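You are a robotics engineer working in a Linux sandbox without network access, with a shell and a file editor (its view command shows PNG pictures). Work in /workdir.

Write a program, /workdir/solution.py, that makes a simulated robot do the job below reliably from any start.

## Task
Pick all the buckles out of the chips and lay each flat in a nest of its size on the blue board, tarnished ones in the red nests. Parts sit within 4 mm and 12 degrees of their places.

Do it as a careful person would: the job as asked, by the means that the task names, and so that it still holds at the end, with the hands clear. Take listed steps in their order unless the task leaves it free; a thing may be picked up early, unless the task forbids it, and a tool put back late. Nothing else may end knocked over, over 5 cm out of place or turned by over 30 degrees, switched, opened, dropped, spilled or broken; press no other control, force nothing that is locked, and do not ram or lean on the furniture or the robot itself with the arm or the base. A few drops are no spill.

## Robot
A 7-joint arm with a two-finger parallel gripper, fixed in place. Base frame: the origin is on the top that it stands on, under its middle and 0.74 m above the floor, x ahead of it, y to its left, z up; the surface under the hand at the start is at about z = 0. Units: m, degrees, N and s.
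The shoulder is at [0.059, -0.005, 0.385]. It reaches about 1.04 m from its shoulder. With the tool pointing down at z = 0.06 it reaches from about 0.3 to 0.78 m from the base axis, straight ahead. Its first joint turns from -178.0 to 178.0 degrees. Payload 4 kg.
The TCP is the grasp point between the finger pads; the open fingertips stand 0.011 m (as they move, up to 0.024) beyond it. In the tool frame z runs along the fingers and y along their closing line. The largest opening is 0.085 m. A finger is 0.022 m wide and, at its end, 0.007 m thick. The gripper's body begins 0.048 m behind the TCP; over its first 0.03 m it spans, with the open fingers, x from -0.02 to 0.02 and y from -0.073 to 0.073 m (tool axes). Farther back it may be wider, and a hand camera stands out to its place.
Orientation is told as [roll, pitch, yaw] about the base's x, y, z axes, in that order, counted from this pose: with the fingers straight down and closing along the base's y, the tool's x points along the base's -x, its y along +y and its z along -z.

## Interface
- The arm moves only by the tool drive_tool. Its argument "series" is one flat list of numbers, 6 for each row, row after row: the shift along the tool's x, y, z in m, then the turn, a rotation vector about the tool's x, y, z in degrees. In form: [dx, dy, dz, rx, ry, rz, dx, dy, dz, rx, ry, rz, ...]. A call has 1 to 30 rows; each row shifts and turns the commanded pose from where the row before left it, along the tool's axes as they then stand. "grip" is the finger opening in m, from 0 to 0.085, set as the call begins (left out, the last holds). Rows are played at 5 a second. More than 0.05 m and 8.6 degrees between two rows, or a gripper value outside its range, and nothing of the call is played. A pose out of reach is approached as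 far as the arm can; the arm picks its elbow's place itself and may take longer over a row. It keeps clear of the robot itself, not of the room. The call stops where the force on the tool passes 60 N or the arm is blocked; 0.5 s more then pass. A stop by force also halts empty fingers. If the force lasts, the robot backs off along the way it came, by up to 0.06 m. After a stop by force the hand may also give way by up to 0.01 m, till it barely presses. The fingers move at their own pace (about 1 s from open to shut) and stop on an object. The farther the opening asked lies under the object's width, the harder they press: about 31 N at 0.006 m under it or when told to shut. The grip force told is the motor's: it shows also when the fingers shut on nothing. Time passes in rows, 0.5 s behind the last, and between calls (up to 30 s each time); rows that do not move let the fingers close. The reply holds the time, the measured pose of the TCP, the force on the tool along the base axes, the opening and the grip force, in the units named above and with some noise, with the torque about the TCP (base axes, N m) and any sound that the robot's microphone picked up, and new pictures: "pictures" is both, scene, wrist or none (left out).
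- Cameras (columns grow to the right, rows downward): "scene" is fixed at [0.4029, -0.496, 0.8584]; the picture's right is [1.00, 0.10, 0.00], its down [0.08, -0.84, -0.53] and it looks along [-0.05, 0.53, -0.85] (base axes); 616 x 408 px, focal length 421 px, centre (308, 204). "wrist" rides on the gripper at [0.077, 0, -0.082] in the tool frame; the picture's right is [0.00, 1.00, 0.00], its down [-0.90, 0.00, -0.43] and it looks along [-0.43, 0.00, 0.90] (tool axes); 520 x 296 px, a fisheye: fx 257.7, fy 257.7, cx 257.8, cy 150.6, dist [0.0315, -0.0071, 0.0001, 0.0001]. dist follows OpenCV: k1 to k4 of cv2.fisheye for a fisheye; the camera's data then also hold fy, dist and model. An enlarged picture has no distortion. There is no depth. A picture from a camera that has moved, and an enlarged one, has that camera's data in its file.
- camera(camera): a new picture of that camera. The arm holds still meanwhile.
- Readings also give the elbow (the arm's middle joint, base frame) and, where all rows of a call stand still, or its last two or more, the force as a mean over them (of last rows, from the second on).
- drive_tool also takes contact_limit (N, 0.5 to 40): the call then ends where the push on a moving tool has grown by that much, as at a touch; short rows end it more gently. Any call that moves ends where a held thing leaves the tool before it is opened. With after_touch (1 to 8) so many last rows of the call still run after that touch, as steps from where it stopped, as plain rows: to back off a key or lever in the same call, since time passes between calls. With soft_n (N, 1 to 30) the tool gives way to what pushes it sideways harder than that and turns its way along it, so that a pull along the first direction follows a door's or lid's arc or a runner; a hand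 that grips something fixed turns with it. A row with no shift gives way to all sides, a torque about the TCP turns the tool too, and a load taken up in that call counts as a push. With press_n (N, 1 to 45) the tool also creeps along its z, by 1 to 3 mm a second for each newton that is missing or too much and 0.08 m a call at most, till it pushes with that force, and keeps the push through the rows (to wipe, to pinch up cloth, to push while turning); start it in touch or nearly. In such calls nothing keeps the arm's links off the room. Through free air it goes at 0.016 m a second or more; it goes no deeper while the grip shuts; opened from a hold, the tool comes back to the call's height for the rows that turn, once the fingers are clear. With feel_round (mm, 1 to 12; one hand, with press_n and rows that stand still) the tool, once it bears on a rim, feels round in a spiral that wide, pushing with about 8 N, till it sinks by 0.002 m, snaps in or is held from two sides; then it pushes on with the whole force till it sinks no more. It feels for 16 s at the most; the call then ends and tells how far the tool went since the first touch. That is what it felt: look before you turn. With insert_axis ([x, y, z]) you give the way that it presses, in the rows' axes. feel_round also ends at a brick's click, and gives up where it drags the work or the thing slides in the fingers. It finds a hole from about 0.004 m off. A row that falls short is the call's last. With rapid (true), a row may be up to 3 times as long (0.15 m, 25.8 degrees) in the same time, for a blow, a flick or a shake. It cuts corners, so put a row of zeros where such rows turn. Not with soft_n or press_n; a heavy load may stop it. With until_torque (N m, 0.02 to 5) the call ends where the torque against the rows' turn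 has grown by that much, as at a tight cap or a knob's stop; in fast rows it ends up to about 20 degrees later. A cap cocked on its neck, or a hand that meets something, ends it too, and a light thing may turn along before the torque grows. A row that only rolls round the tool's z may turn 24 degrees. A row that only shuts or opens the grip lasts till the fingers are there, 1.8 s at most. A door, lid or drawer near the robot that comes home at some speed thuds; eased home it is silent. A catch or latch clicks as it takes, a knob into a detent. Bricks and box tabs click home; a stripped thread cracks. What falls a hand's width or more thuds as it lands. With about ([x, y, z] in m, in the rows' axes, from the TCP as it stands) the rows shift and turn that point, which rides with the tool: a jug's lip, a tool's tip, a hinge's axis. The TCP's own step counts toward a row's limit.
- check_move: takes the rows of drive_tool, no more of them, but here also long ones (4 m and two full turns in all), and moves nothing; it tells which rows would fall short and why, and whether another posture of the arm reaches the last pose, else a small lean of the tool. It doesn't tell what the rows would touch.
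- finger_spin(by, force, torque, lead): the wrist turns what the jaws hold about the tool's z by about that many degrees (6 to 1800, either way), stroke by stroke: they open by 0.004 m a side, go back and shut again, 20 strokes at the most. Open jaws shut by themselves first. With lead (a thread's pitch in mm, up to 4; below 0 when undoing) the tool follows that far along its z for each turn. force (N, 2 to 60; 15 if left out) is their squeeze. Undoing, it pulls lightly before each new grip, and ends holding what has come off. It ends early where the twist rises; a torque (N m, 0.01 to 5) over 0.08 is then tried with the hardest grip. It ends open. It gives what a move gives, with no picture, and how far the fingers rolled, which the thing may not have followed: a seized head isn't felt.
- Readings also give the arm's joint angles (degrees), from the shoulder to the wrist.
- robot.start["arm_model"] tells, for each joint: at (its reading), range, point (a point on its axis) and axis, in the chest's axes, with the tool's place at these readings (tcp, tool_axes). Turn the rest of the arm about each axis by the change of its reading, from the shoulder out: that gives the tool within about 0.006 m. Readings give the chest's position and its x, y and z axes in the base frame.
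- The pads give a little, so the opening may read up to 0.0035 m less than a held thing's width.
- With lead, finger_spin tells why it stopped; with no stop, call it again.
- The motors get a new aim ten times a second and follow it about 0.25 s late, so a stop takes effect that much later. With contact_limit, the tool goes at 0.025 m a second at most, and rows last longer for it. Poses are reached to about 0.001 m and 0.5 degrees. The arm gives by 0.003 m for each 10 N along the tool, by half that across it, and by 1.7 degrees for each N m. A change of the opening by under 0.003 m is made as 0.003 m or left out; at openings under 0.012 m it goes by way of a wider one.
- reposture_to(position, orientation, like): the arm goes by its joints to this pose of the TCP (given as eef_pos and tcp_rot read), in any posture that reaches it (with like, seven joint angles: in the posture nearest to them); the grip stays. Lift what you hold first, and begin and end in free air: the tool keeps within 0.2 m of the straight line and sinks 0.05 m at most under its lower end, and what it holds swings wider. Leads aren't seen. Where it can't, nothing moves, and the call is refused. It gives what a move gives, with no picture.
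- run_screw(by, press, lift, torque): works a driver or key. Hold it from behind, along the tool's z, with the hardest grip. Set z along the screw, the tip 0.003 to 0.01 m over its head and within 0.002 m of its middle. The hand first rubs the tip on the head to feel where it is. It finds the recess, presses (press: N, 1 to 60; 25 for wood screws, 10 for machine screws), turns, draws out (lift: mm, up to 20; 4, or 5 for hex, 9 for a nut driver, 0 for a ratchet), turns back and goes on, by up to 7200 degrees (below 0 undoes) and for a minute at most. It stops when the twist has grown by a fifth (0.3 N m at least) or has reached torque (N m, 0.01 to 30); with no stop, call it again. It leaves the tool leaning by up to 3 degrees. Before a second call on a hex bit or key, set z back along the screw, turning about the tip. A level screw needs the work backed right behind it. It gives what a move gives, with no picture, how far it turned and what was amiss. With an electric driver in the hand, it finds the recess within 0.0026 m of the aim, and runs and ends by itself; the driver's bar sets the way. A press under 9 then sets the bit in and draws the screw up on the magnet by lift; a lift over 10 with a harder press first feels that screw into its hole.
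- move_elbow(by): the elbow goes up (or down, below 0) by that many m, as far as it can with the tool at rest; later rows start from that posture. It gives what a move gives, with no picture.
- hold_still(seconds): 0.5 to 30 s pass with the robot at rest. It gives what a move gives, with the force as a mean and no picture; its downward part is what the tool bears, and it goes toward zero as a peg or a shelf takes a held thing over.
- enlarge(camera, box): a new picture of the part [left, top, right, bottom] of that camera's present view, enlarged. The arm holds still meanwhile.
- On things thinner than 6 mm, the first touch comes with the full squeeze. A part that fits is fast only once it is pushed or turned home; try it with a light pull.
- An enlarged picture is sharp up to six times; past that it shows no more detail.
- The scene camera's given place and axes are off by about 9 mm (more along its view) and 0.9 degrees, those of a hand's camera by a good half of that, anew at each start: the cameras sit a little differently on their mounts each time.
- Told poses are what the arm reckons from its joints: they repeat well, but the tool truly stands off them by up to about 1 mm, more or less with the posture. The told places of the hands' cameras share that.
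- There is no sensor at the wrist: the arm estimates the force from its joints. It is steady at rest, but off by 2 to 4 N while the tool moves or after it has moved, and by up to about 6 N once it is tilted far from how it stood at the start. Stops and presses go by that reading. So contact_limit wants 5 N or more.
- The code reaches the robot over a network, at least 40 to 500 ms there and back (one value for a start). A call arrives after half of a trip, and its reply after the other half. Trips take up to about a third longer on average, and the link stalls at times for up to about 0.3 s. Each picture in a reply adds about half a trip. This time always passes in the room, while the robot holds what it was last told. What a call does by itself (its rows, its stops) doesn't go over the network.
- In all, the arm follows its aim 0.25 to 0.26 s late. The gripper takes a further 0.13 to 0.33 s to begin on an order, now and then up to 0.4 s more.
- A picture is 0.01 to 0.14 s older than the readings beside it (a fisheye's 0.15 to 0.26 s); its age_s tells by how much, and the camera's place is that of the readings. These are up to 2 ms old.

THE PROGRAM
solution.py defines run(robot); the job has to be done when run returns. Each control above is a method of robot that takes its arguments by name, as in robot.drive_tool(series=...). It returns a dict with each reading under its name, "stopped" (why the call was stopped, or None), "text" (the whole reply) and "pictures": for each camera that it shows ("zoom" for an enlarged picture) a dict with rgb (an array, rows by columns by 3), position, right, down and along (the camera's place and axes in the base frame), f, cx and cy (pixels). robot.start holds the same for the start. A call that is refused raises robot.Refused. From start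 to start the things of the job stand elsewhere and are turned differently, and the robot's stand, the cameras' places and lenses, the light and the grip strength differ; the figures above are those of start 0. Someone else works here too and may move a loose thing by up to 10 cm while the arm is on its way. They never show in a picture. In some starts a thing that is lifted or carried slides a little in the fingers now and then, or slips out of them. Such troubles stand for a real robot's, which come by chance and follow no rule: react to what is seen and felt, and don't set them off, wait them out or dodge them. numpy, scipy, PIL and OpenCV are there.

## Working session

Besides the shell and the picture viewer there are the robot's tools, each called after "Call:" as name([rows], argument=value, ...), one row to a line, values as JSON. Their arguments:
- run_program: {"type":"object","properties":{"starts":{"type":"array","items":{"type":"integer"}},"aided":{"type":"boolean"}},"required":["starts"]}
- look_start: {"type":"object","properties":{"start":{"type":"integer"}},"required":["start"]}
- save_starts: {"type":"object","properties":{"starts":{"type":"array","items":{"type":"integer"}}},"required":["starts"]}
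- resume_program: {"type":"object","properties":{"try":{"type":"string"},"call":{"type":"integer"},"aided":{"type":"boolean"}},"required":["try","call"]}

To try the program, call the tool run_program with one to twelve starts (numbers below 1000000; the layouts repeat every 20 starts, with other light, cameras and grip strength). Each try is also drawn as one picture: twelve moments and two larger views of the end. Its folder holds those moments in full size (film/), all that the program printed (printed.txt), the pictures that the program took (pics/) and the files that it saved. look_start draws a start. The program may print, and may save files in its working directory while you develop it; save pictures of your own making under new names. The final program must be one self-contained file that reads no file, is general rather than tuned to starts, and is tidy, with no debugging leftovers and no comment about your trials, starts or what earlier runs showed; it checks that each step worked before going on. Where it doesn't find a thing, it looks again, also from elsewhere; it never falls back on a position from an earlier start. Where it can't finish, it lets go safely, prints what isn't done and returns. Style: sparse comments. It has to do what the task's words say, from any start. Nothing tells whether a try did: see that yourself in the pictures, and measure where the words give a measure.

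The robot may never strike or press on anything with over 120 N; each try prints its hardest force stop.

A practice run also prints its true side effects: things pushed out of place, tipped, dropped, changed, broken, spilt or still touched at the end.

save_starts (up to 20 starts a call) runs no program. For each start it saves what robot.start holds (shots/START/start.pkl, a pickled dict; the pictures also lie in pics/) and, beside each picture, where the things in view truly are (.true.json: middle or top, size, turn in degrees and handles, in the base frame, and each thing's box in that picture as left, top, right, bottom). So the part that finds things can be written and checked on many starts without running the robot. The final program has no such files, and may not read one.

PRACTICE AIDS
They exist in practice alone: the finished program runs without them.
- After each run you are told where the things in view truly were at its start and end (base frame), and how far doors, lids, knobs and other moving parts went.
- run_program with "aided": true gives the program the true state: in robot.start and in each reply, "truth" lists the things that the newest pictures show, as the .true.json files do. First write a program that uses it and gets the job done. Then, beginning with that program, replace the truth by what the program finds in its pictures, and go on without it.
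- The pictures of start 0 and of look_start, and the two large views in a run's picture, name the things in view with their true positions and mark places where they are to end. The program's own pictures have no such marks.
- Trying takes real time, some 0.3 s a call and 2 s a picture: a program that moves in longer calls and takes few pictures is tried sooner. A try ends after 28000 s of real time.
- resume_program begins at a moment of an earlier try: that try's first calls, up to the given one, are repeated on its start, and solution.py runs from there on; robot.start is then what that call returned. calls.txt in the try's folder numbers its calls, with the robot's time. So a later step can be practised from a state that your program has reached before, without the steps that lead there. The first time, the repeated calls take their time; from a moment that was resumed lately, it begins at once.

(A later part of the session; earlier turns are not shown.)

```bash
cd /workdir && sed -n 280,305p src/h_job.py; cat src/e_buckle.py
```

```text
        if in_tray:
            if not arm.held.clean:
                self.shed()
            self.check_hold(0.15)
        return nest

    def shed(self):
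        """Tips the held buckle over the tray, so that chips on it fall back."""
        arm, room = self.arm, self.room
        start, centre = arm.pose, arm.pose(arm.held.pose.p)
        inside = room.tray.pose(room.tray.pose.local(centre).clip((-0.12, -0.08, 0.05), (0.12, 0.08, 0.05)))
        for slope, turn_by in itertools.product((55, -40), (0, 45, -45, 90, -90, 135, -135, 180)):
            R = aimed(lean_and_heading(start.R)[1] + turn_by, np.clip(wrap(2 * flat_lean(arm.held.pose)) / 2 + slope, -40, 60))
            tipped = Pose(inside - R @ arm.held.pose.p, R)
            if (abs(R[2] @ arm.held.pose.R[:, 2]) < 0.8 and room.admits(tipped, arm.opening)
                    and 10 < winding(tipped) < 350 and arm.travel(tipped)):
                arm.insist(arm.follow([tipped.shifted(s * 0.006 * R[:, 0]) for s in (1, -1, 1, -1, 0)], rest=2))
                return

    def check_hold(self, doubt):
        """Measures where the buckle sits in the fingers; a change has to gain more score than doubt."""
        arm = self.arm
        expected = arm.held.at(arm.pose @ arm.held.pose)
        view = arm.close_view(expected.pose.p + 0.012 * arm.pose.R[:, 2], 0.75 * SIZES[expected.size][1] + 0.016)
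        seen = expected.refit([view], depth=0.001)
        if seen.score < 0.7:
# ---------------------------------------------------------------- buckles

# Outline and slots of the large buckle in mm: half width, ends along y, corner radii. The tab is at +y.
CONTOURS = [(22.3, -26.5, 26.5, 8.1, 13.7), (15.2, 6.1, 11.15, 2.2, 2.2),
            (16.3, -4.3, 1.1, 2.2, 2.2), (16.2, -21.3, -9.3, 3.2, 3.2)]
METAL_CONTRAST = 0.035
MAP_STEP = 0.7 * MM
FLIPPED = Pose(R=about('y', 180))


class Shape:
    """The edges of a buckle, which is a slightly arched plate."""

    def __init__(self, size):
        loops = [rounded(*contour, 1.8) for contour in CONTOURS]
        flat = np.vstack([points for points, _ in loops])
        normals = np.vstack([n * (1 if i == 0 else -1) for i, (_, n) in enumerate(loops)])
        along = flat[:, 1] / 26.5
        self.scale = SIZES[size][0] / 45
        self.upper = np.c_[flat, 2.4 - 2.0 * along ** 2 - 0.63 * along ** 4] * self.scale
        self.lower = self.upper - 2.7 * self.scale * UP
        self.normals = np.c_[normals, np.zeros(len(flat))]
        self.tangents = np.cross(UP, self.normals)
        self.outer = np.arange(len(flat)) < len(loops[0][0])
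        self.metal = self.upper - 1.6 * self.scale * self.normals
        self.rim = np.vstack([self.upper[self.outer], self.lower[self.outer]])


SHAPES = {size: Shape(size) for size in SIZES}


class Buckle:
    def __init__(self, size, pose):
        self.size, self.pose, self.shape = size, pose, SHAPES[size]
        self.score, self.covered, self.tarnish = 0.0, 0.0, 0.0
        self.tries, self.misses, self.shoves, self.guesses = 0, 0, 0, []
        self.clean = False  # known to be face up and free of chips

    def exposed(self, view):
        """Which edge points the picture could show, and which of them are not under a chip."""
        metal = self.pose(self.shape.metal)
        shown = view.shows(metal) & view.shows(self.pose(self.shape.upper))
        return shown, shown & (view.sample(view.colour('chip'), view.project(metal)) < 0.5)

    def faces(self, view):
        shape = self.shape
        return (shape.upper, shape.lower) if self.pose.local(view.pose.p)[2] > 0 else (shape.lower, shape.upper)

    def edges(self, view):
        near, far = self.faces(view)
        free = self.exposed(view)[1]
        wall = free & ((unit(self.pose.local(view.pose.p) - far) * self.shape.normals).sum(1) > 0.25)
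        return np.vstack([near[free], far[wall]]), np.vstack([self.shape.tangents[free], self.shape.tangents[wall]])

    def fit(self, views, reaches, shift=0.003, depth=0.003, tilt=0.2):
        edges = [(view, view.pose, *self.edges(view)) for view in views]

        def moved(x):
            return Pose(self.pose.p + x[:3], turn(x[3:]) @ self.pose.R)

        def model(x):
            pose = moved(x)
            return [(view, camera, pose(points), tangents @ pose.R.T) for view, camera, points, tangents in edges]

        self.pose = moved(fit_edges(model, np.zeros(6), [shift, shift, depth, tilt, tilt, 0.15],
                                    np.array(reaches) * MM, METAL_CONTRAST))
        return self.judge(views)

    def judge(self, views):
        """Scores the pose from below 0 to about 1 by the edges that the pictures show at it."""
        scores, covered, tarnish = [], [], []
        for view in views:
            shown, free = self.exposed(view)
            tangents = self.shape.tangents[free] @ self.pose.R.T
            near, far = (edge_support(view, self.pose(face[free]), tangents, METAL_CONTRAST) for face in self.faces(view))
            wall = (unit(self.pose.local(view.pose.p)) * self.shape.normals[free]).sum(1) > 0
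            support = np.where(wall, np.maximum(near, (near + 2 * far) / 3), near)
            scores.append((1.4 * (support - 0.3).sum() - 0.08 * (shown & ~free).sum()) / max(shown.sum(), 0.7 * len(shown)))
            covered.append(1 - free.sum() / max(shown.sum(), 1))
            tarnish.append(view.sample(view.colour('tarnish'), view.project(self.pose(self.shape.metal[free]))).mean()
                         if free.any() else 0)
        self.score, self.covered, self.tarnish = np.mean(scores), np.mean(covered), np.mean(tarnish)
        return self

    def at(self, pose):
        moved = copy.copy(self)
        moved.pose = pose
        return moved

    def refit(self, views, **spread):
        return self.at(self.pose).fit(views, (1.5, 1.0, 0.8), **spread).fit(views, (0.6, 0.5, 0.4), **spread)

    def expect(self, seat, short, farthest):
        """Notes that the buckle should lie so far short of the seat, and may lie anywhere up to the farthest."""
        self.pose, self.misses = seat @ resting(short), 0
        self.guesses = [seat @ resting(s) for s in np.arange(-0.002, farthest + 0.007, 0.002)]

    def by_guesses(self, views):
        """The fits that keep to the height and tilt of a guess, which a slanted look could not tell."""
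        fits = [(guess, self.at(guess).refit(views, depth=0.0003, tilt=0.03)) for guess in self.guesses]
        return [fit for guess, fit in fits if abs(guess.local(fit.pose.p)[1]) < 1.6 * MM and abs(fit.pose.p[2] - guess.p[2]) < MM]

    def is_view_of(self, other, eye):
        """Whether this is the other buckle, taken for nearer to the eye or farther."""
        miss = np.linalg.norm(np.cross(other.pose.p - eye, unit(self.pose.p - eye)))
        return miss < 0.004 and self.pose.R[:, 1] @ other.pose.R[:, 1] > 0.97

    @property
    def face_up(self):
        return self.pose.R[2, 2] > 0

    @property
    def frame(self):
        """The pose with z on the side that is up."""
        return self.pose if self.face_up else self.pose @ FLIPPED

    @property
    def kind(self):
        return 'tarnished' if self.size == 'small' and self.tarnish > 0.055 else self.size

    def __repr__(self):  # DEV
        return f'<{self.kind} {(self.pose.p / MM).round(1)} yaw {self.pose.yaw:.1f} tilt {self.pose.tilt:.1f} s {self.score:.2f} c {self.covered:.2f} b {self.tarnish:.2f}>'  # DEV


def direction_field(view, grid):
    """The picture's edges on the grid, as strength times the cosine and sine of twice their direction."""
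    pixels = view.project(grid)
    blur = max(0.5, 0.35 * np.linalg.norm(pixels[1, 0] - pixels[0, 0]))
    image = view.sample(cv2.GaussianBlur(np.log(view.rgb + 20), (0, 0), blur), pixels)
    gy, gx = np.gradient(image, axis=(0, 1))
    field = np.dstack([(gx * gx - gy * gy).mean(2), 2 * (gx * gy).mean(2)])
    energy = (gx * gx + gy * gy).mean(2)
    field /= (energy + 0.15 * cv2.GaussianBlur(energy, (0, 0), 2) + 0.05 ** 2)[..., None]
    coloured = np.maximum(view.colour('chip'), view.colour('board'))
    open_to_view = view.shows(grid.reshape(-1, 3)).reshape(grid.shape[:2])
    return field * (open_to_view * (1 - cv2.erode(view.sample(coloured, pixels), np.ones((3, 3)))))[..., None]


def templates(size, slanted):
    """Maps from a buckle's plane to the grid, for all turns and, if slanted, foreshortenings."""
    squeezes = [(1, 0)] + [(0.87, a) for a in range(0, 180, 45)] * slanted + [(0.74, a) for a in range(0, 180, 30)] * slanted
    for (factor, direction), yaw in itertools.product(squeezes, range(0, 360, 6 if size == 'small' else 5)):
        along = about('z', direction)[:2, 0]
        yield (np.eye(2) - (1 - factor) * np.outer(along, along)) @ about('z', yaw)[:2, :2]


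def poses_for(shape, mapping, centre, eye):
    """The level pose for a plain turn, else the two tilted ones that look like the mapping from the eye."""
    u, factors, vt = np.linalg.svd(mapping)
    level = np.eye(3)
    level[:2, :2] = u @ vt
    if factors[1] > 0.99:
        return [Pose(centre - shape.scale * UP, level)]
    sight, axis = unit(eye - centre), np.r_[u[:, 0], 0]
    facing = turn(swing(UP, sight))
    slant = np.arccos(np.clip(factors[1] * np.sqrt(1 - (sight[:2] @ u[:, 1]) ** 2), 0, 1))
    return [Pose(centre - shape.scale * UP, facing @ turn(axis * s * slant) @ level) for s in (-1, 1)]


def search(view, centre, half, sizes, slanted=('small',), places=12, choices=2):
    """The buckles that the picture shows round the centre, the clearest first."""
    grid = floor_grid(centre, half + 0.036, MAP_STEP, centre[2])
    count, side = len(grid), fft.next_fast_len(len(grid), True)
    spectrum = fft.rfft2(cv2.GaussianBlur(direction_field(view, grid), (0, 0), 0.7).astype(np.float32).transpose(2, 0, 1), (side, side))
    margin = int(0.036 / MAP_STEP)
    inner = (slice(margin, count - margin),) * 2
    proposals = []
    for size in sizes:
        shape, mappings = SHAPES[size], list(templates(size, size in slanted))
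        best, which = np.full((2, count - 2 * margin, count - 2 * margin), -1.0), np.zeros((2, *grid[inner].shape[:2]), int)
        for index, mapping in enumerate(mappings):
            tangents = unit(shape.tangents[:, :2] @ mapping.T)
            column, row = np.round(-shape.upper[:, :2] @ mapping.T / MAP_STEP).astype(int).T
            stamp = np.zeros((2, side, side), np.float32)
            stamp[:, row, column] = tangents[:, 1] ** 2 - tangents[:, 0] ** 2, -2 * tangents[:, 0] * tangents[:, 1]
            score = fft.irfft2((spectrum * fft.rfft2(stamp)).sum(0), (side, side))[inner] / len(tangents)
            layer = int(np.linalg.det(mapping) < 0.99)
            which[layer][score > best[layer]] = index
            np.maximum(best[layer], score, out=best[layer])
        for scores, indices in zip(best, which):
            for row, column in zip(*np.nonzero((scores == cv2.dilate(scores, np.ones((5, 5)))) & (scores > 0.09))):
                proposals.append((scores[row, column] * (shape.scale / MM) ** 0.5, size,
                                  mappings[indices[row, column]], grid[inner][row, column]))
    proposals.sort(key=lambda proposal: -proposal[0])
    found, tried = [], []
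    for _, size, mapping, place in proposals:
        if len(tried) >= places * choices:
            break
        if (sum(apart(place, other) < 0.012 for other in tried) >= choices
                or any(b.score > 0.55 and apart(place, b.pose.p) < 0.6 * SIZES[b.size][1] for b in found)):
            continue
        tried.append(place)
        for pose in poses_for(SHAPES[size], mapping, place, view.pose.p):
            found.append(Buckle(size, pose).fit([view], (1.3, 1.0, 0.8), depth=0.002))
            found[-1].fit([view], (0.7, 0.5), depth=0.002)
    return distinct(found)


def find_held(view, expected):
    """The buckle in the fingers, which may have slid and swung between the pads."""
    points, tangents = (part[::2] for part in (expected.shape.upper, expected.shape.tangents))
    shifts = np.array([(x, 0, z) for x in range(-8, 9) for z in range(-6, 9, 2)]) * MM @ view.tool.R.T
    seen = expected.exposed(view)[0][::2]
    proposals = []
    for pitch in range(-35, 36, 7):
        pose = Pose(expected.pose.p, turn(view.tool.R[:, 1] * np.radians(pitch)) @ expected.pose.R)
        _, normals = view.outline(pose(points[seen]), tangents[seen] @ pose.R.T)
        strength = view.edge_strength(view.project(pose(points[seen]) + shifts[:, None]), normals)
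        support = (strength ** 2 / (strength ** 2 + METAL_CONTRAST ** 2)).sum(1)
        proposals += [(support[i], pose.shifted(shifts[i])) for i in np.argsort(support)[-2:]]
    poses = [expected.pose] + [pose for _, pose in sorted(proposals, key=lambda proposal: -proposal[0])[:4]]
    return max((expected.at(pose).refit([view], depth=0.002) for pose in poses), key=lambda buckle: buckle.score)


class Stray:
    """A chip, or a buckle on its edge, on the table or board; the pose's x runs along it."""

    def __init__(self, blob, coloured):
        R = min((about('z', yaw) for yaw in range(0, 180, 3)), key=lambda R: np.ptp(blob @ R[:, 1]))
        low, high = (blob @ R).min(0), (blob @ R).max(0)
        self.pose, (self.length, self.width, _) = Pose(R @ (low + high) / 2, R), high - low
        self.is_chip = coloured > 0.3 or self.length < 0.026

    def __repr__(self):  # DEV
        return f'<stray {(self.pose.p / MM).round()} {self.length / MM:.0f}x{self.width / MM:.0f} chip {self.is_chip}>'  # DEV


def strays(view, room, centre, half, buckles):
    """What lies on the table or board round the centre beside these buckles."""
    grid = floor_grid(centre, half, MM, 0.004 + SEAT * (room.board.height(centre[None])[0] > 0))
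    points, pixels, eye, board = grid.reshape(-1, 3), view.project(grid), view.pose.p, room.board.pose
    on_table = eye + (points - eye) * eye[2] / (eye[2] - points[0, 2])
    redness, blue, chip, value, saturation = (view.sample(view.colour(name), pixels).ravel()
                                              for name in ('redness', 'blue', 'chip', 'value', 'saturation'))

    def behind(pose, *boxes):
        return hidden(pose.local(eye), pose.local(on_table), boxes)

    over_board = behind(board, box(*np.outer(BOARD_HALF + 0.002, (-1, 1)), (0, BOARD_TOP + 0.002)))
    known = ((base_gap(points) < 0.008) | behind(Pose(), BASE_PLATE + [[-0.004], [0.004]]) | behind(board, *BOARD_FITTINGS)
             | behind(room.tray.pose, box(*np.outer(TRAY_HALF + 0.004, (-1, 1)), (0, TRAY_RIM + MM)))
             | behind(room.sheet.pose, box((-0.225, 0.225), (-0.012, 0.1), (-0.02, 0.33))))
    for buckle in buckles:
        if apart(buckle.pose.p, centre) < 1.5 * half + 0.04:
            known |= behind(buckle.pose, np.outer((-0.5, 0.5), SIZES[buckle.size] + 0.005)) & (over_board | (chip < 0.5))
    shown = view.shows(points)
    table = shown & ~known & ~over_board
    usual = np.median(redness[table]) if table.sum() > 500 else np.inf
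    plain = ((abs(redness - usual + 0.05) < 0.11) | (value < 0.2) | (over_board & (blue > 0.3))) & (chip < 0.5)
    for nest in room.board.nests:
        if nest.red:
            plain |= (saturation > 0.3) & behind(board @ Pose(nest.place), box(*np.outer(nest.half + 0.002, (-1, 1)), (0, OVER_WALL)))
    odd = (~known & ~(plain & shown)).reshape(grid.shape[:2]).astype(np.uint8)
    odd = cv2.morphologyEx(cv2.morphologyEx(odd, cv2.MORPH_OPEN, np.ones((2, 2))), cv2.MORPH_CLOSE, np.ones((3, 3)))
    count, labels = cv2.connectedComponents(np.pad(odd, 1, constant_values=1))
    blobs = [labels[1:-1, 1:-1].ravel() == label for label in range(2, count)]
    things = [Stray(points[blob], chip[blob].mean()) for blob in blobs if blob.sum() > 25 and shown[blob].all()]
    return [thing for thing in things if thing.length < 0.075 and thing.width > 1.5 * MM]


def distinct(buckles):
    kept = []
    for buckle in sorted(buckles, key=lambda b: -b.score):
        if all(apart(buckle.pose.p, k.pose.p) > 0.35 * (SIZES[k.size][0] + SIZES[buckle.size][0]) for k in kept):
            kept.append(buckle)
    return kept
```

```bash
cd /workdir && cat src/f_arm.py src/c_view.py
```

```text
# ---------------------------------------------------------------- moving and looking

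class Setback(Exception):
    """A step did not work; the job can go on from a new look."""


class Arm:
    def __init__(self, robot, room):
        self.robot, self.room = robot, room
        self.reply = robot.start
        self.mount, self.gains = np.zeros(6), np.ones(3)
        self.held, self.held_width = None, 0.0
        self.way_back = []
        self.random = np.random.default_rng(0)
        self.wound = 180 + self.reply['joint angles'][6]
        self.track_winding()

    @property
    def pose(self):
        R = Rotation.from_euler('xyz', self.reply['tcp_rot'], degrees=True).as_matrix()
        return Pose(self.reply['eef_pos'], R @ DOWN)

    @property
    def tip(self):
        return self.pose((0, 0, fingertip(self.opening)))

    @property
    def opening(self):
        return float(np.clip(self.reply['width'], 0, WIDE_OPEN))

    @property
    def lost(self):
        return self.held is not None and self.opening < self.held_width - 3.5 * MM

    def track_winding(self, path=()):
        for pose in [*path, self.pose]:
            self.wound += wrap(winding(pose) - self.wound)

    def follow(self, path, rest=0, grip=None, **options):
        """Drives through the poses; returns why it stopped short, if it did."""
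        if grip is not None:
            options['grip'] = float(np.clip(grip, 0, WIDE_OPEN))
        if path:
            path = between(self.pose, path[0], 0.045, 8.6)[:-1] + path
        rows = rows_along(self.pose, path) + [[0.0] * 6] * rest
        for i in range(0, len(rows), 30):
            try:
                self.reply = self.robot.drive_tool(series=sum(rows[i:i + 30], []), **options)
            except self.robot.Refused as refusal:
                raise Setback(refusal)
            options.pop('grip', None)
            done = path[i:i + 30]
            stopped = self.reply['stopped'] or ('the buckle has slipped out' if self.lost else None)
            if stopped and done:
                misses = [np.linalg.norm(p.p - self.pose.p) + 0.1 * np.linalg.norm(p.R - self.pose.R) for p in done]
                done = done[:int(np.argmin(misses))]
            self.track_winding(done)
            note('    at', self.pose.p.round(4), self.reply['tcp_rot'], 'h', round(self.wound), 'q', np.round(self.reply['joint angles']).astype(int), 'F', self.reply['force'], 'w', self.reply['width'], self.reply['grip_force'], 'e', ((self.pose.p - [self.pose, *done][-1].p) / MM).round(1), (stopped or '')[:140], '' if stopped or not done or np.linalg.norm(self.pose.p - done[-1].p) < 0.002 else ('SHORT', [(k, str(v)[:150]) for k, v in self.reply.items() if k not in robot_keys(self)]))  # DEV
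            if stopped:
                return stopped
        return None

    def move(self, goal, step=0.03, **options):
        return self.follow(between(self.pose, goal, step, 6), **options)

    def move_through(self, stops, step=0.012, **options):
        return self.follow([p for a, b in zip([self.pose, *stops], stops) for p in between(a, b, step, 6)], **options)

    def back_out(self):
        """Leaves a narrow place by the way noted for it."""
        if self.way_back:
            self.insist(self.move_through(self.way_back))
            self.way_back = []

    def settle(self, goal, step=0.01, tolerance=0.4 * MM, **options):
        for _ in range(3):
            miss = self.pose.inverse() @ goal
            if np.linalg.norm(miss.p) < tolerance and np.linalg.norm(turn_vector(miss.R)) < 0.006:
                break
            stopped = self.move(goal, step, rest=1, **options)
            if stopped:
                return stopped
        return None

    def skim(self, first, last, slack):
        """Pushes as low as the first pose toward the last, and higher each time that it is stopped short."""
        back = unit((first.p - last.p) * (1, 1, 0))
        for _ in range(3):
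            if self.settle(first, MM, 0.35 * MM, contact_limit=6):
                self.move(self.pose.shifted(0.5 * MM * UP), rest=1)
                first = self.pose
            level, height = last.at_height(first.p[2]), self.pose.p[2]
            stopped = self.move_through([level.shifted(0.004 * back), level.shifted(-MM * UP)], 0.002, rest=1, contact_limit=7)
            left, place = max((self.pose.p - last.p) @ back, 0), self.pose
            note('    stroke', round((height - last.p[2]) / MM, 1), 'to', round((place.p[2] - last.p[2]) / MM, 1), 'left', round(left / MM, 1), 'F', round(self.reply['force'] @ back, 1), 'stop' * bool(stopped))  # DEV
            self.move(place.shifted((0.003 + left * (not stopped)) * back + 1.5 * MM * UP), 0.004, rest=1)
            if left < slack:
                return
            first = Pose(place.p + 0.004 * back, last.R).at_height(max(height + 0.5 * MM, last.p[2]))

    def grip(self, opening):
        return self.follow([], rest=2, grip=opening)

    def can_follow(self, path):
        """Asks the controller; long paths are thinned to the rows that it takes."""
        keep = np.unique(np.linspace(0, len(path) - 1, min(len(path), 30)).round().astype(int))
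        try:
            reply = self.robot.check_move(series=sum(rows_along(self.pose, [path[i] for i in keep]), []))
        except self.robot.Refused:
            return False
        if reply.get('would fall short'): note('    check:', str(reply['would fall short'])[:160])  # DEV
        return not reply.get('would fall short')

    def routes(self, goal, end, opening):
        """Free ways to the goal that end with this winding: straight, or through stops that grow from both ends."""
        load = self.held.pose(self.held.shape.rim[::4]) if self.held else np.zeros((0, 3))
        first, last = (self.pose, self.wound), (goal, end)
        margins = [(pose.p, self.room.clearance(pose, opening, load) - MM) for pose in (self.pose, goal)]

        def free(pose):
            margin = min(0.012, *(gap + 0.1 * np.linalg.norm(pose.p - place) for place, gap in margins))
            return within_reach(pose) and self.room.clearance(pose, opening, load) > margin

        def linked(a, b):
            poses = way_between(a, b, 0.018, 4)[:-1]
            return all(map(free, poses[2::4] + poses[::4] + poses[1::2]))

        def reaching(tree, stop):
            near = tree[:1] + sorted(tree[1:], key=lambda branch: effort(branch[-1], stop))[:2]
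            return next((branch for branch in near if linked(branch[-1], stop)), None)

        if linked(first, last):
            yield way_between(first, last)
        heads, tails = [[first]], [[last]]
        for spread in (0.02, 0.04, 0.06, 0.09, 0.12):
            for stop in filter(lambda stop: free(stop[0]), stops_between(first, last, 40, spread, self.random)):
                head, tail = reaching(heads, stop), reaching(tails, stop)
                if head and tail:
                    stops = [*head, stop, *tail[::-1]]
                    yield [pose for a, b in zip(stops, stops[1:]) for pose in way_between(a, b)]
                elif head or tail:
                    (heads if head else tails).append([*(head or tail), stop])

    def route(self, goal, then=(), opening=None):
        """A way to the goal from which the arm can go on through the further poses, or None."""
        onward = [p for a, b in zip([goal, *then], then) for p in between(a, b, 0.03, 8)]
        ends = [end for end in winding(goal) + np.array([-360, 0, 360]) if -25 < end < 400]
        for end in sorted(ends, key=lambda end: abs(end - self.wound) + 8 * max(0, 25 - end) + 5 * max(0, end - 365)):
            for path in itertools.islice(self.routes(goal, end, self.opening if opening is None else opening), 2):
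                if self.can_follow(path + onward):
                    return path
        return None

    def drive(self, path, rest, grip):
        """Follows a route in stages and lifts the elbow where it sags, so that the forearm keeps off the card."""
        sheet = self.room.sheet
        while path:
            close = sheet.gap(np.array([wrist_of(pose) for pose in path[:12]])) < 0.1 if sheet else [False]
            count = max(3, np.argmax(close)) if any(close) else 12
            stopped = self.follow(path[:count], rest * (count >= len(path)), grip)
            if stopped:
                return stopped
            path, grip = path[count:], None
            sag = (SHOULDER + high_elbow(self.pose))[2] - self.reply['elbow'][2]
            leeway = self.room.gap(np.array([self.reply['elbow']]))[0]
            if sag > (0.02 if any(close) else np.clip(0.4 * leeway, 0.04, 0.18)):
                with contextlib.suppress(self.robot.Refused):
                    self.reply = self.robot.move_elbow(by=float(min(sag, 0.3)))
                note('    elbow', round(sag, 3), 'to', round((SHOULDER + high_elbow(self.pose))[2] - self.reply['elbow'][2], 3), np.round(self.reply['joint angles']).astype(int), self.reply['t'], self.reply['stopped'])  # DEV
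        return None

    def travel(self, goal, then=(), grip=None):
        """Goes to the goal if there is a way."""
        path = self.route(goal, then, grip)
        if path:
            self.insist(self.drive(path, 1, grip))
        return bool(path)

    def reach(self, options):
        """Of pairs of a journey and its purpose, makes the first journey that has a way, if need be from the plain posture."""
        tried = []
        for journey, purpose in options:
            if self.travel(*journey):
                return purpose
            tried.append((journey, purpose))
        if tried:
            self.straighten()
        return next((purpose for journey, purpose in tried if self.travel(*journey)), None)

    @property
    def flipped(self):
        joints = self.reply['joint angles']
        return joints[1] < 0 or abs(joints[2]) > 110 or abs(joints[4]) > 90

    def straighten(self):
        """Takes the plain posture again, high over the tray."""
        joints = self.reply['joint angles']  # DEV
        place, heading = self.room.tray.pose((0, -0.03, 0.27)), lean_and_heading(self.pose.R)[1]
        if any(self.travel(Pose(place, aimed(heading + turn_by))) for turn_by in (0, 90, -90)):
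            side = float(bearing(place - SHOULDER))
            with contextlib.suppress(self.robot.Refused):
                self.reply = self.robot.reposture_to(position=place.tolist(), orientation=[0, 0, wrap(side + 180)],
                                                     like=[side, 20, 0, 110, 0, 50, 0])
                self.wound = 180
            self.track_winding()
        note('STRAIGHTEN', np.round(joints), np.round(self.reply['joint angles']), self.reply['stopped'])  # DEV

    @staticmethod
    def insist(stopped):
        if stopped:
            raise Setback(stopped)

    def view_by(self, control, name, **arguments):
        """A wrist picture, taken once the arm has come to rest."""
        self.reply = self.robot.hold_still(seconds=0.5)
        reply = control(camera='wrist', **arguments)
        self.shot = reply  # DEV
        return View(reply['pictures'][name], self.pose, self.opening, self.mount, self.gains)

    def wide_view(self):
        return self.view_by(self.robot.camera, 'wrist')

    def close_view(self, point, radius):
        """An enlarged wrist picture of a ball round the point."""
        lens = View(self.robot.start['pictures']['wrist'])
        camera = self.pose @ CAMERA
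        half = int(np.clip(lens.f * np.arctan(radius / np.linalg.norm(point - camera.p)), 44, lens.size[1] // 2))
        x, y = np.clip(lens.project(point, camera), half, lens.size - half).astype(int).tolist()
        return self.view_by(self.robot.enlarge, 'zoom', box=[x - half, y - half, x + half, y + half])

    def viewpoints(self, point, distance, heading=None, slant=0.0):
        """Tool poses that show the point above the fingers; slant is the wished angle from straight down."""
        heading = lean_and_heading(self.pose.R)[1] if heading is None else heading
        sight = CAMERA.R @ about('x', 10)[:, 2]
        options = sorted((abs(change) + 3 * abs(extra) + 200 * (scale - 1), change, extra, scale)
                         for change in range(-180, 180, 15) for extra in (0, -10, 10, 20, 30, 45, 60, -20, -30)
                         for scale in (1, 1.25, 1.6))
        for _, change, extra, scale in options:
            R = aimed(heading + change, 15.5 - slant - extra)
            tool = Pose(point - R @ (CAMERA.p + sight * distance * scale), R)
            if (within_reach(tool) and 10 < winding(tool) and self.room.clearance(tool, WIDE_OPEN) > 0.015
                    and not hidden(tool(CAMERA.p), point + 0.02 * np.r_[np.eye(3)[:2], -np.eye(3)[:2]], [BASE_PLATE]).any()):
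                yield tool

    def face(self, point, distance, heading=None, slant=0.0):
        for tool in itertools.islice(self.viewpoints(point, distance, heading, slant), 0, 40, 4):
            path = self.route(tool, opening=WIDE_OPEN)
            if path and not self.drive(path, 1, WIDE_OPEN):
                return
        raise Setback('no place to look from')

    def look_at(self, point, distance, radius, heading=None, slant=0.0):
        self.face(point, distance, heading, slant)
        return self.close_view(point, radius)


# ---------------------------------------------------------------- pictures

class View:
    """A picture with its camera; mount corrects the camera's told pose and gains its colour cast."""

    def __init__(self, picture, tool=None, opening=WIDE_OPEN, mount=np.zeros(6), gains=np.ones(3)):
        axes = np.array([picture['right'], picture['down'], picture['along']], float).T
        u, _, vt = np.linalg.svd(axes)
        self.told = Pose(picture['position'], u @ vt)
        self.rgb = (picture['rgb'] * gains).astype(np.float32)
        self.f, self.centre = picture['f'], np.array([picture['cx'], picture['cy']])
        self.dist = picture['dist'] if picture.get('model') == 'fisheye' else None
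        self.size = np.array(self.rgb.shape[1::-1])
        self.tool, self.opening, self.mount = tool, opening, mount
        self.cache = {}

    @property
    def pose(self):
        return self.told.nudged(self.mount)

    def project(self, points, pose=None):
        q = (pose or self.pose).local(points)
        if self.dist is None:
            return self.centre + self.f * q[..., :2] / np.maximum(q[..., 2:], 1e-4)
        r = np.linalg.norm(q[..., :2], axis=-1, keepdims=True) + 1e-12
        angle = np.arctan2(r, q[..., 2:])
        bent = angle * np.polyval([*self.dist[::-1], 1], angle ** 2)
        return self.centre + self.f * q[..., :2] * bent / r

    def inside(self, pixels, margin=2):
        return ((pixels > margin) & (pixels < self.size - 1 - margin)).all(-1)

    def shows(self, points):
        """Which points are in the picture and not behind the hand or the base plate."""
        eye = self.pose.p
        seen = self.inside(self.project(points)) & ~hidden(eye, points, [BASE_PLATE])
        if self.tool is not None:
            grown = [b + [[-MM], [MM]] for b in hand_boxes(self.opening)[:6]]
            seen &= ~hidden(self.tool.local(eye), self.tool.local(points), grown)
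        return seen

    def sample(self, image, pixels):
        pixels = np.asarray(pixels, np.float32)
        if pixels.size == 0:
            return np.zeros(pixels.shape[:-1] + image.shape[2:])
        if pixels.ndim == 2:
            return self.sample(image, pixels[None])[0]
        return cv2.remap(image, pixels[..., 0], pixels[..., 1], cv2.INTER_LINEAR, borderMode=cv2.BORDER_REPLICATE)

    def colour(self, name):
        if 'blue' not in self.cache:
            smooth = cv2.GaussianBlur(self.rgb / 255, (0, 0), 0.8)
            hue, saturation, value = cv2.split(cv2.cvtColor(smooth, cv2.COLOR_RGB2HSV))
            for key, middle, spread, least in COLOURS:
                mask = (np.abs(wrap(hue - middle)) < spread) & (saturation > least) & (value > 0.07)
                self.cache[key] = mask.astype(np.float32)
            self.cache.update(saturation=saturation, value=value)
            self.cache['chip'] = np.maximum(self.cache['pink'], self.cache['teal'])
            self.cache['board'] = np.maximum(self.cache['blue'], self.cache['red'])
            red, green, blue = cv2.split(np.log(smooth + 0.05))
            self.cache['redness'] = np.log((smooth[..., 0] + 0.1) / (smooth[..., 1] + 0.1))
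            self.cache['tarnish'] = np.minimum((red - blue) / 2, green - blue)
        return self.cache[name]

    @property
    def gradients(self):
        """The structure tensor of the logarithmic colours."""
        if 'gradients' not in self.cache:
            image = cv2.GaussianBlur(np.log(self.rgb + 20), (0, 0), 0.9)
            gy, gx = np.gradient(image, axis=(0, 1))
            self.cache['gradients'] = np.dstack([(gx * gx).mean(2), (gx * gy).mean(2), (gy * gy).mean(2)])
        return self.cache['gradients']

    def edge_strength(self, pixels, normals):
        xx, xy, yy = np.moveaxis(self.sample(self.gradients, pixels), -1, 0)
        nx, ny = normals[..., 0], normals[..., 1]
        across = np.maximum(xx * nx * nx + 2 * xy * nx * ny + yy * ny * ny, 0)
        return np.maximum(np.sqrt(across) - np.sqrt(np.maximum(xx + yy - across, 0)), 0)

    def outline(self, points, tangents, pose=None):
        pixels = self.project(points, pose)
        along = unit(self.project(points + 1e-4 * tangents, pose) - pixels)
        return pixels, along[:, ::-1] * (1, -1)


COLOURS = [('blue', 225, 22, 0.25), ('red', 5, 15, 0.45), ('pink', 346, 11, 0.36), ('teal', 168, 24, 0.40)]


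def fit_edges(model, start, spread, reaches, contrast):
    """Moves the parameters until the model's edges lie on the pictures' edges.

    model(x) gives (view, camera pose, points, tangents) for each picture; spread is how far
    each parameter is expected to be from start, and reaches how many metres to search."""
    x = np.array(start, float)
    spread = np.asarray(spread, float)
    for reach in reaches:
        now = model(x)
        tried = [model(x + d) for d in np.diag(spread * 1e-3)]
        slopes, offsets, likelihoods, widths = [], [], [], []
        for i, (view, camera, points, tangents) in enumerate(now):
            if len(points) == 0:
                continue
            pixels, normals = view.outline(points, tangents, camera)
            width = max(0.7, reach * view.f / np.linalg.norm(points.mean(0) - camera.p) / 2)
            steps = np.linspace(-2.5 * width, 2.5 * width, 41)
            profile = view.edge_strength(pixels[:, None] + steps[:, None] * normals[:, None], normals[:, None])
            profile = cv2.GaussianBlur(profile.astype(np.float32), (5, 1), 0.25 / (steps[1] - steps[0]) + 0.3)
            before, middle, after = profile[:, :-2], profile[:, 1:-1], profile[:, 2:]
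            peak = (middle > before) & (middle >= after) & view.inside(pixels)[:, None]
            shift = np.clip((after - before) / (4 * middle - 2 * before - 2 * after + 1e-9), -0.5, 0.5)
            offsets.append(steps[1:-1] + shift * (steps[1] - steps[0]))
            likelihoods.append(peak * middle ** 2 / (middle ** 2 + contrast ** 2) * (1 + np.minimum(middle / contrast, 4)) / 3)
            slopes.append(np.stack([((view.project(t[i][2], t[i][1]) - pixels) * normals).sum(1) for t in tried], 1) * 1e3)
            widths.append(np.full(len(points), width))
        if not slopes:
            break
        J, offset, likelihood = np.vstack(slopes), np.vstack(offsets), np.vstack(likelihoods)
        width, step = np.concatenate(widths), np.zeros(len(x))
        for _ in range(4):
            weight = likelihood * np.exp(-0.5 * ((offset - (J @ step)[:, None]) / width[:, None]) ** 2)
            weight /= (weight.sum(1, keepdims=True) + 0.15) * (2 * width[:, None]) ** 2
            normal = J.T @ (J * weight.sum(1, keepdims=True)) + np.eye(len(x))
            step = np.linalg.solve(normal, J.T @ (weight * offset).sum(1) - (x - start) / spread)
        x += step * spread
    return x


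def edge_support(view, points, tangents, contrast):
    """For each point, from 0 to 1, how clearly an edge of its direction runs through it."""
    pixels, normals = view.outline(points, tangents)
    strength = view.edge_strength(pixels, normals)
    return strength ** 2 / (strength ** 2 + contrast ** 2)


def best_outline(poses, points, inward, views):
    """The pose at which a grey or white thing's outline parts it best from the green table."""
    total = np.zeros(len(poses))
    for view in views:
        seen = view.shows(poses[len(poses) // 2](points))
        for side in (1, -1):
            places = np.stack([pose(points[seen] + side * inward[seen]) for pose in poses])
            total += side * np.clip(view.sample(view.colour('redness'), view.project(places)), -0.2, 0.02).sum(1)
    return poses[int(total.argmax())]


def floor_grid(centre, half, step, z):
    xs = np.arange(-half, half + step / 2, step)
    x, y = np.meshgrid(xs + centre[0], xs + centre[1])
    return np.dstack([x, y, np.full_like(x, z)])


def colour_map(views, name, grid):
    """On a grid of places, the share of the pictures that show that colour there, and where any shows them."""
    total, count = np.zeros(grid.shape[:2], np.float32), np.zeros(grid.shape[:2], np.float32)
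    for view in views:
        seen = view.shows(grid.reshape(-1, 3)).reshape(grid.shape[:2])
        total += seen * view.sample(view.colour(name), view.project(grid))
        count += seen
    return total / np.maximum(count, 1), count > 0


def best_placement(grid, maps, pattern, half):
    """The level pose at which pattern(x, y), one weight for each map, agrees best with the maps."""
    step = grid[0, 1, 0] - grid[0, 0, 0]
    cells = int(half / step)
    patch = floor_grid((0, 0), cells * step, step, 0)
    stack = cv2.copyMakeBorder(np.dstack(maps).astype(np.float32), *[cells] * 4, cv2.BORDER_CONSTANT)
    best = (-np.inf, None)
    for yaw in range(0, 360, 3):
        local = patch @ about('z', yaw)
        template = np.dstack(pattern(local[..., 0], local[..., 1])).astype(np.float32)
        _, score, _, (column, row) = cv2.minMaxLoc(cv2.matchTemplate(stack, template, cv2.TM_CCORR))
        score /= np.maximum(template, 0).sum()
        if score > best[0]:
            best = (score, Pose(grid[row, column] * (1, 1, 0), about('z', yaw)))
    return best
```

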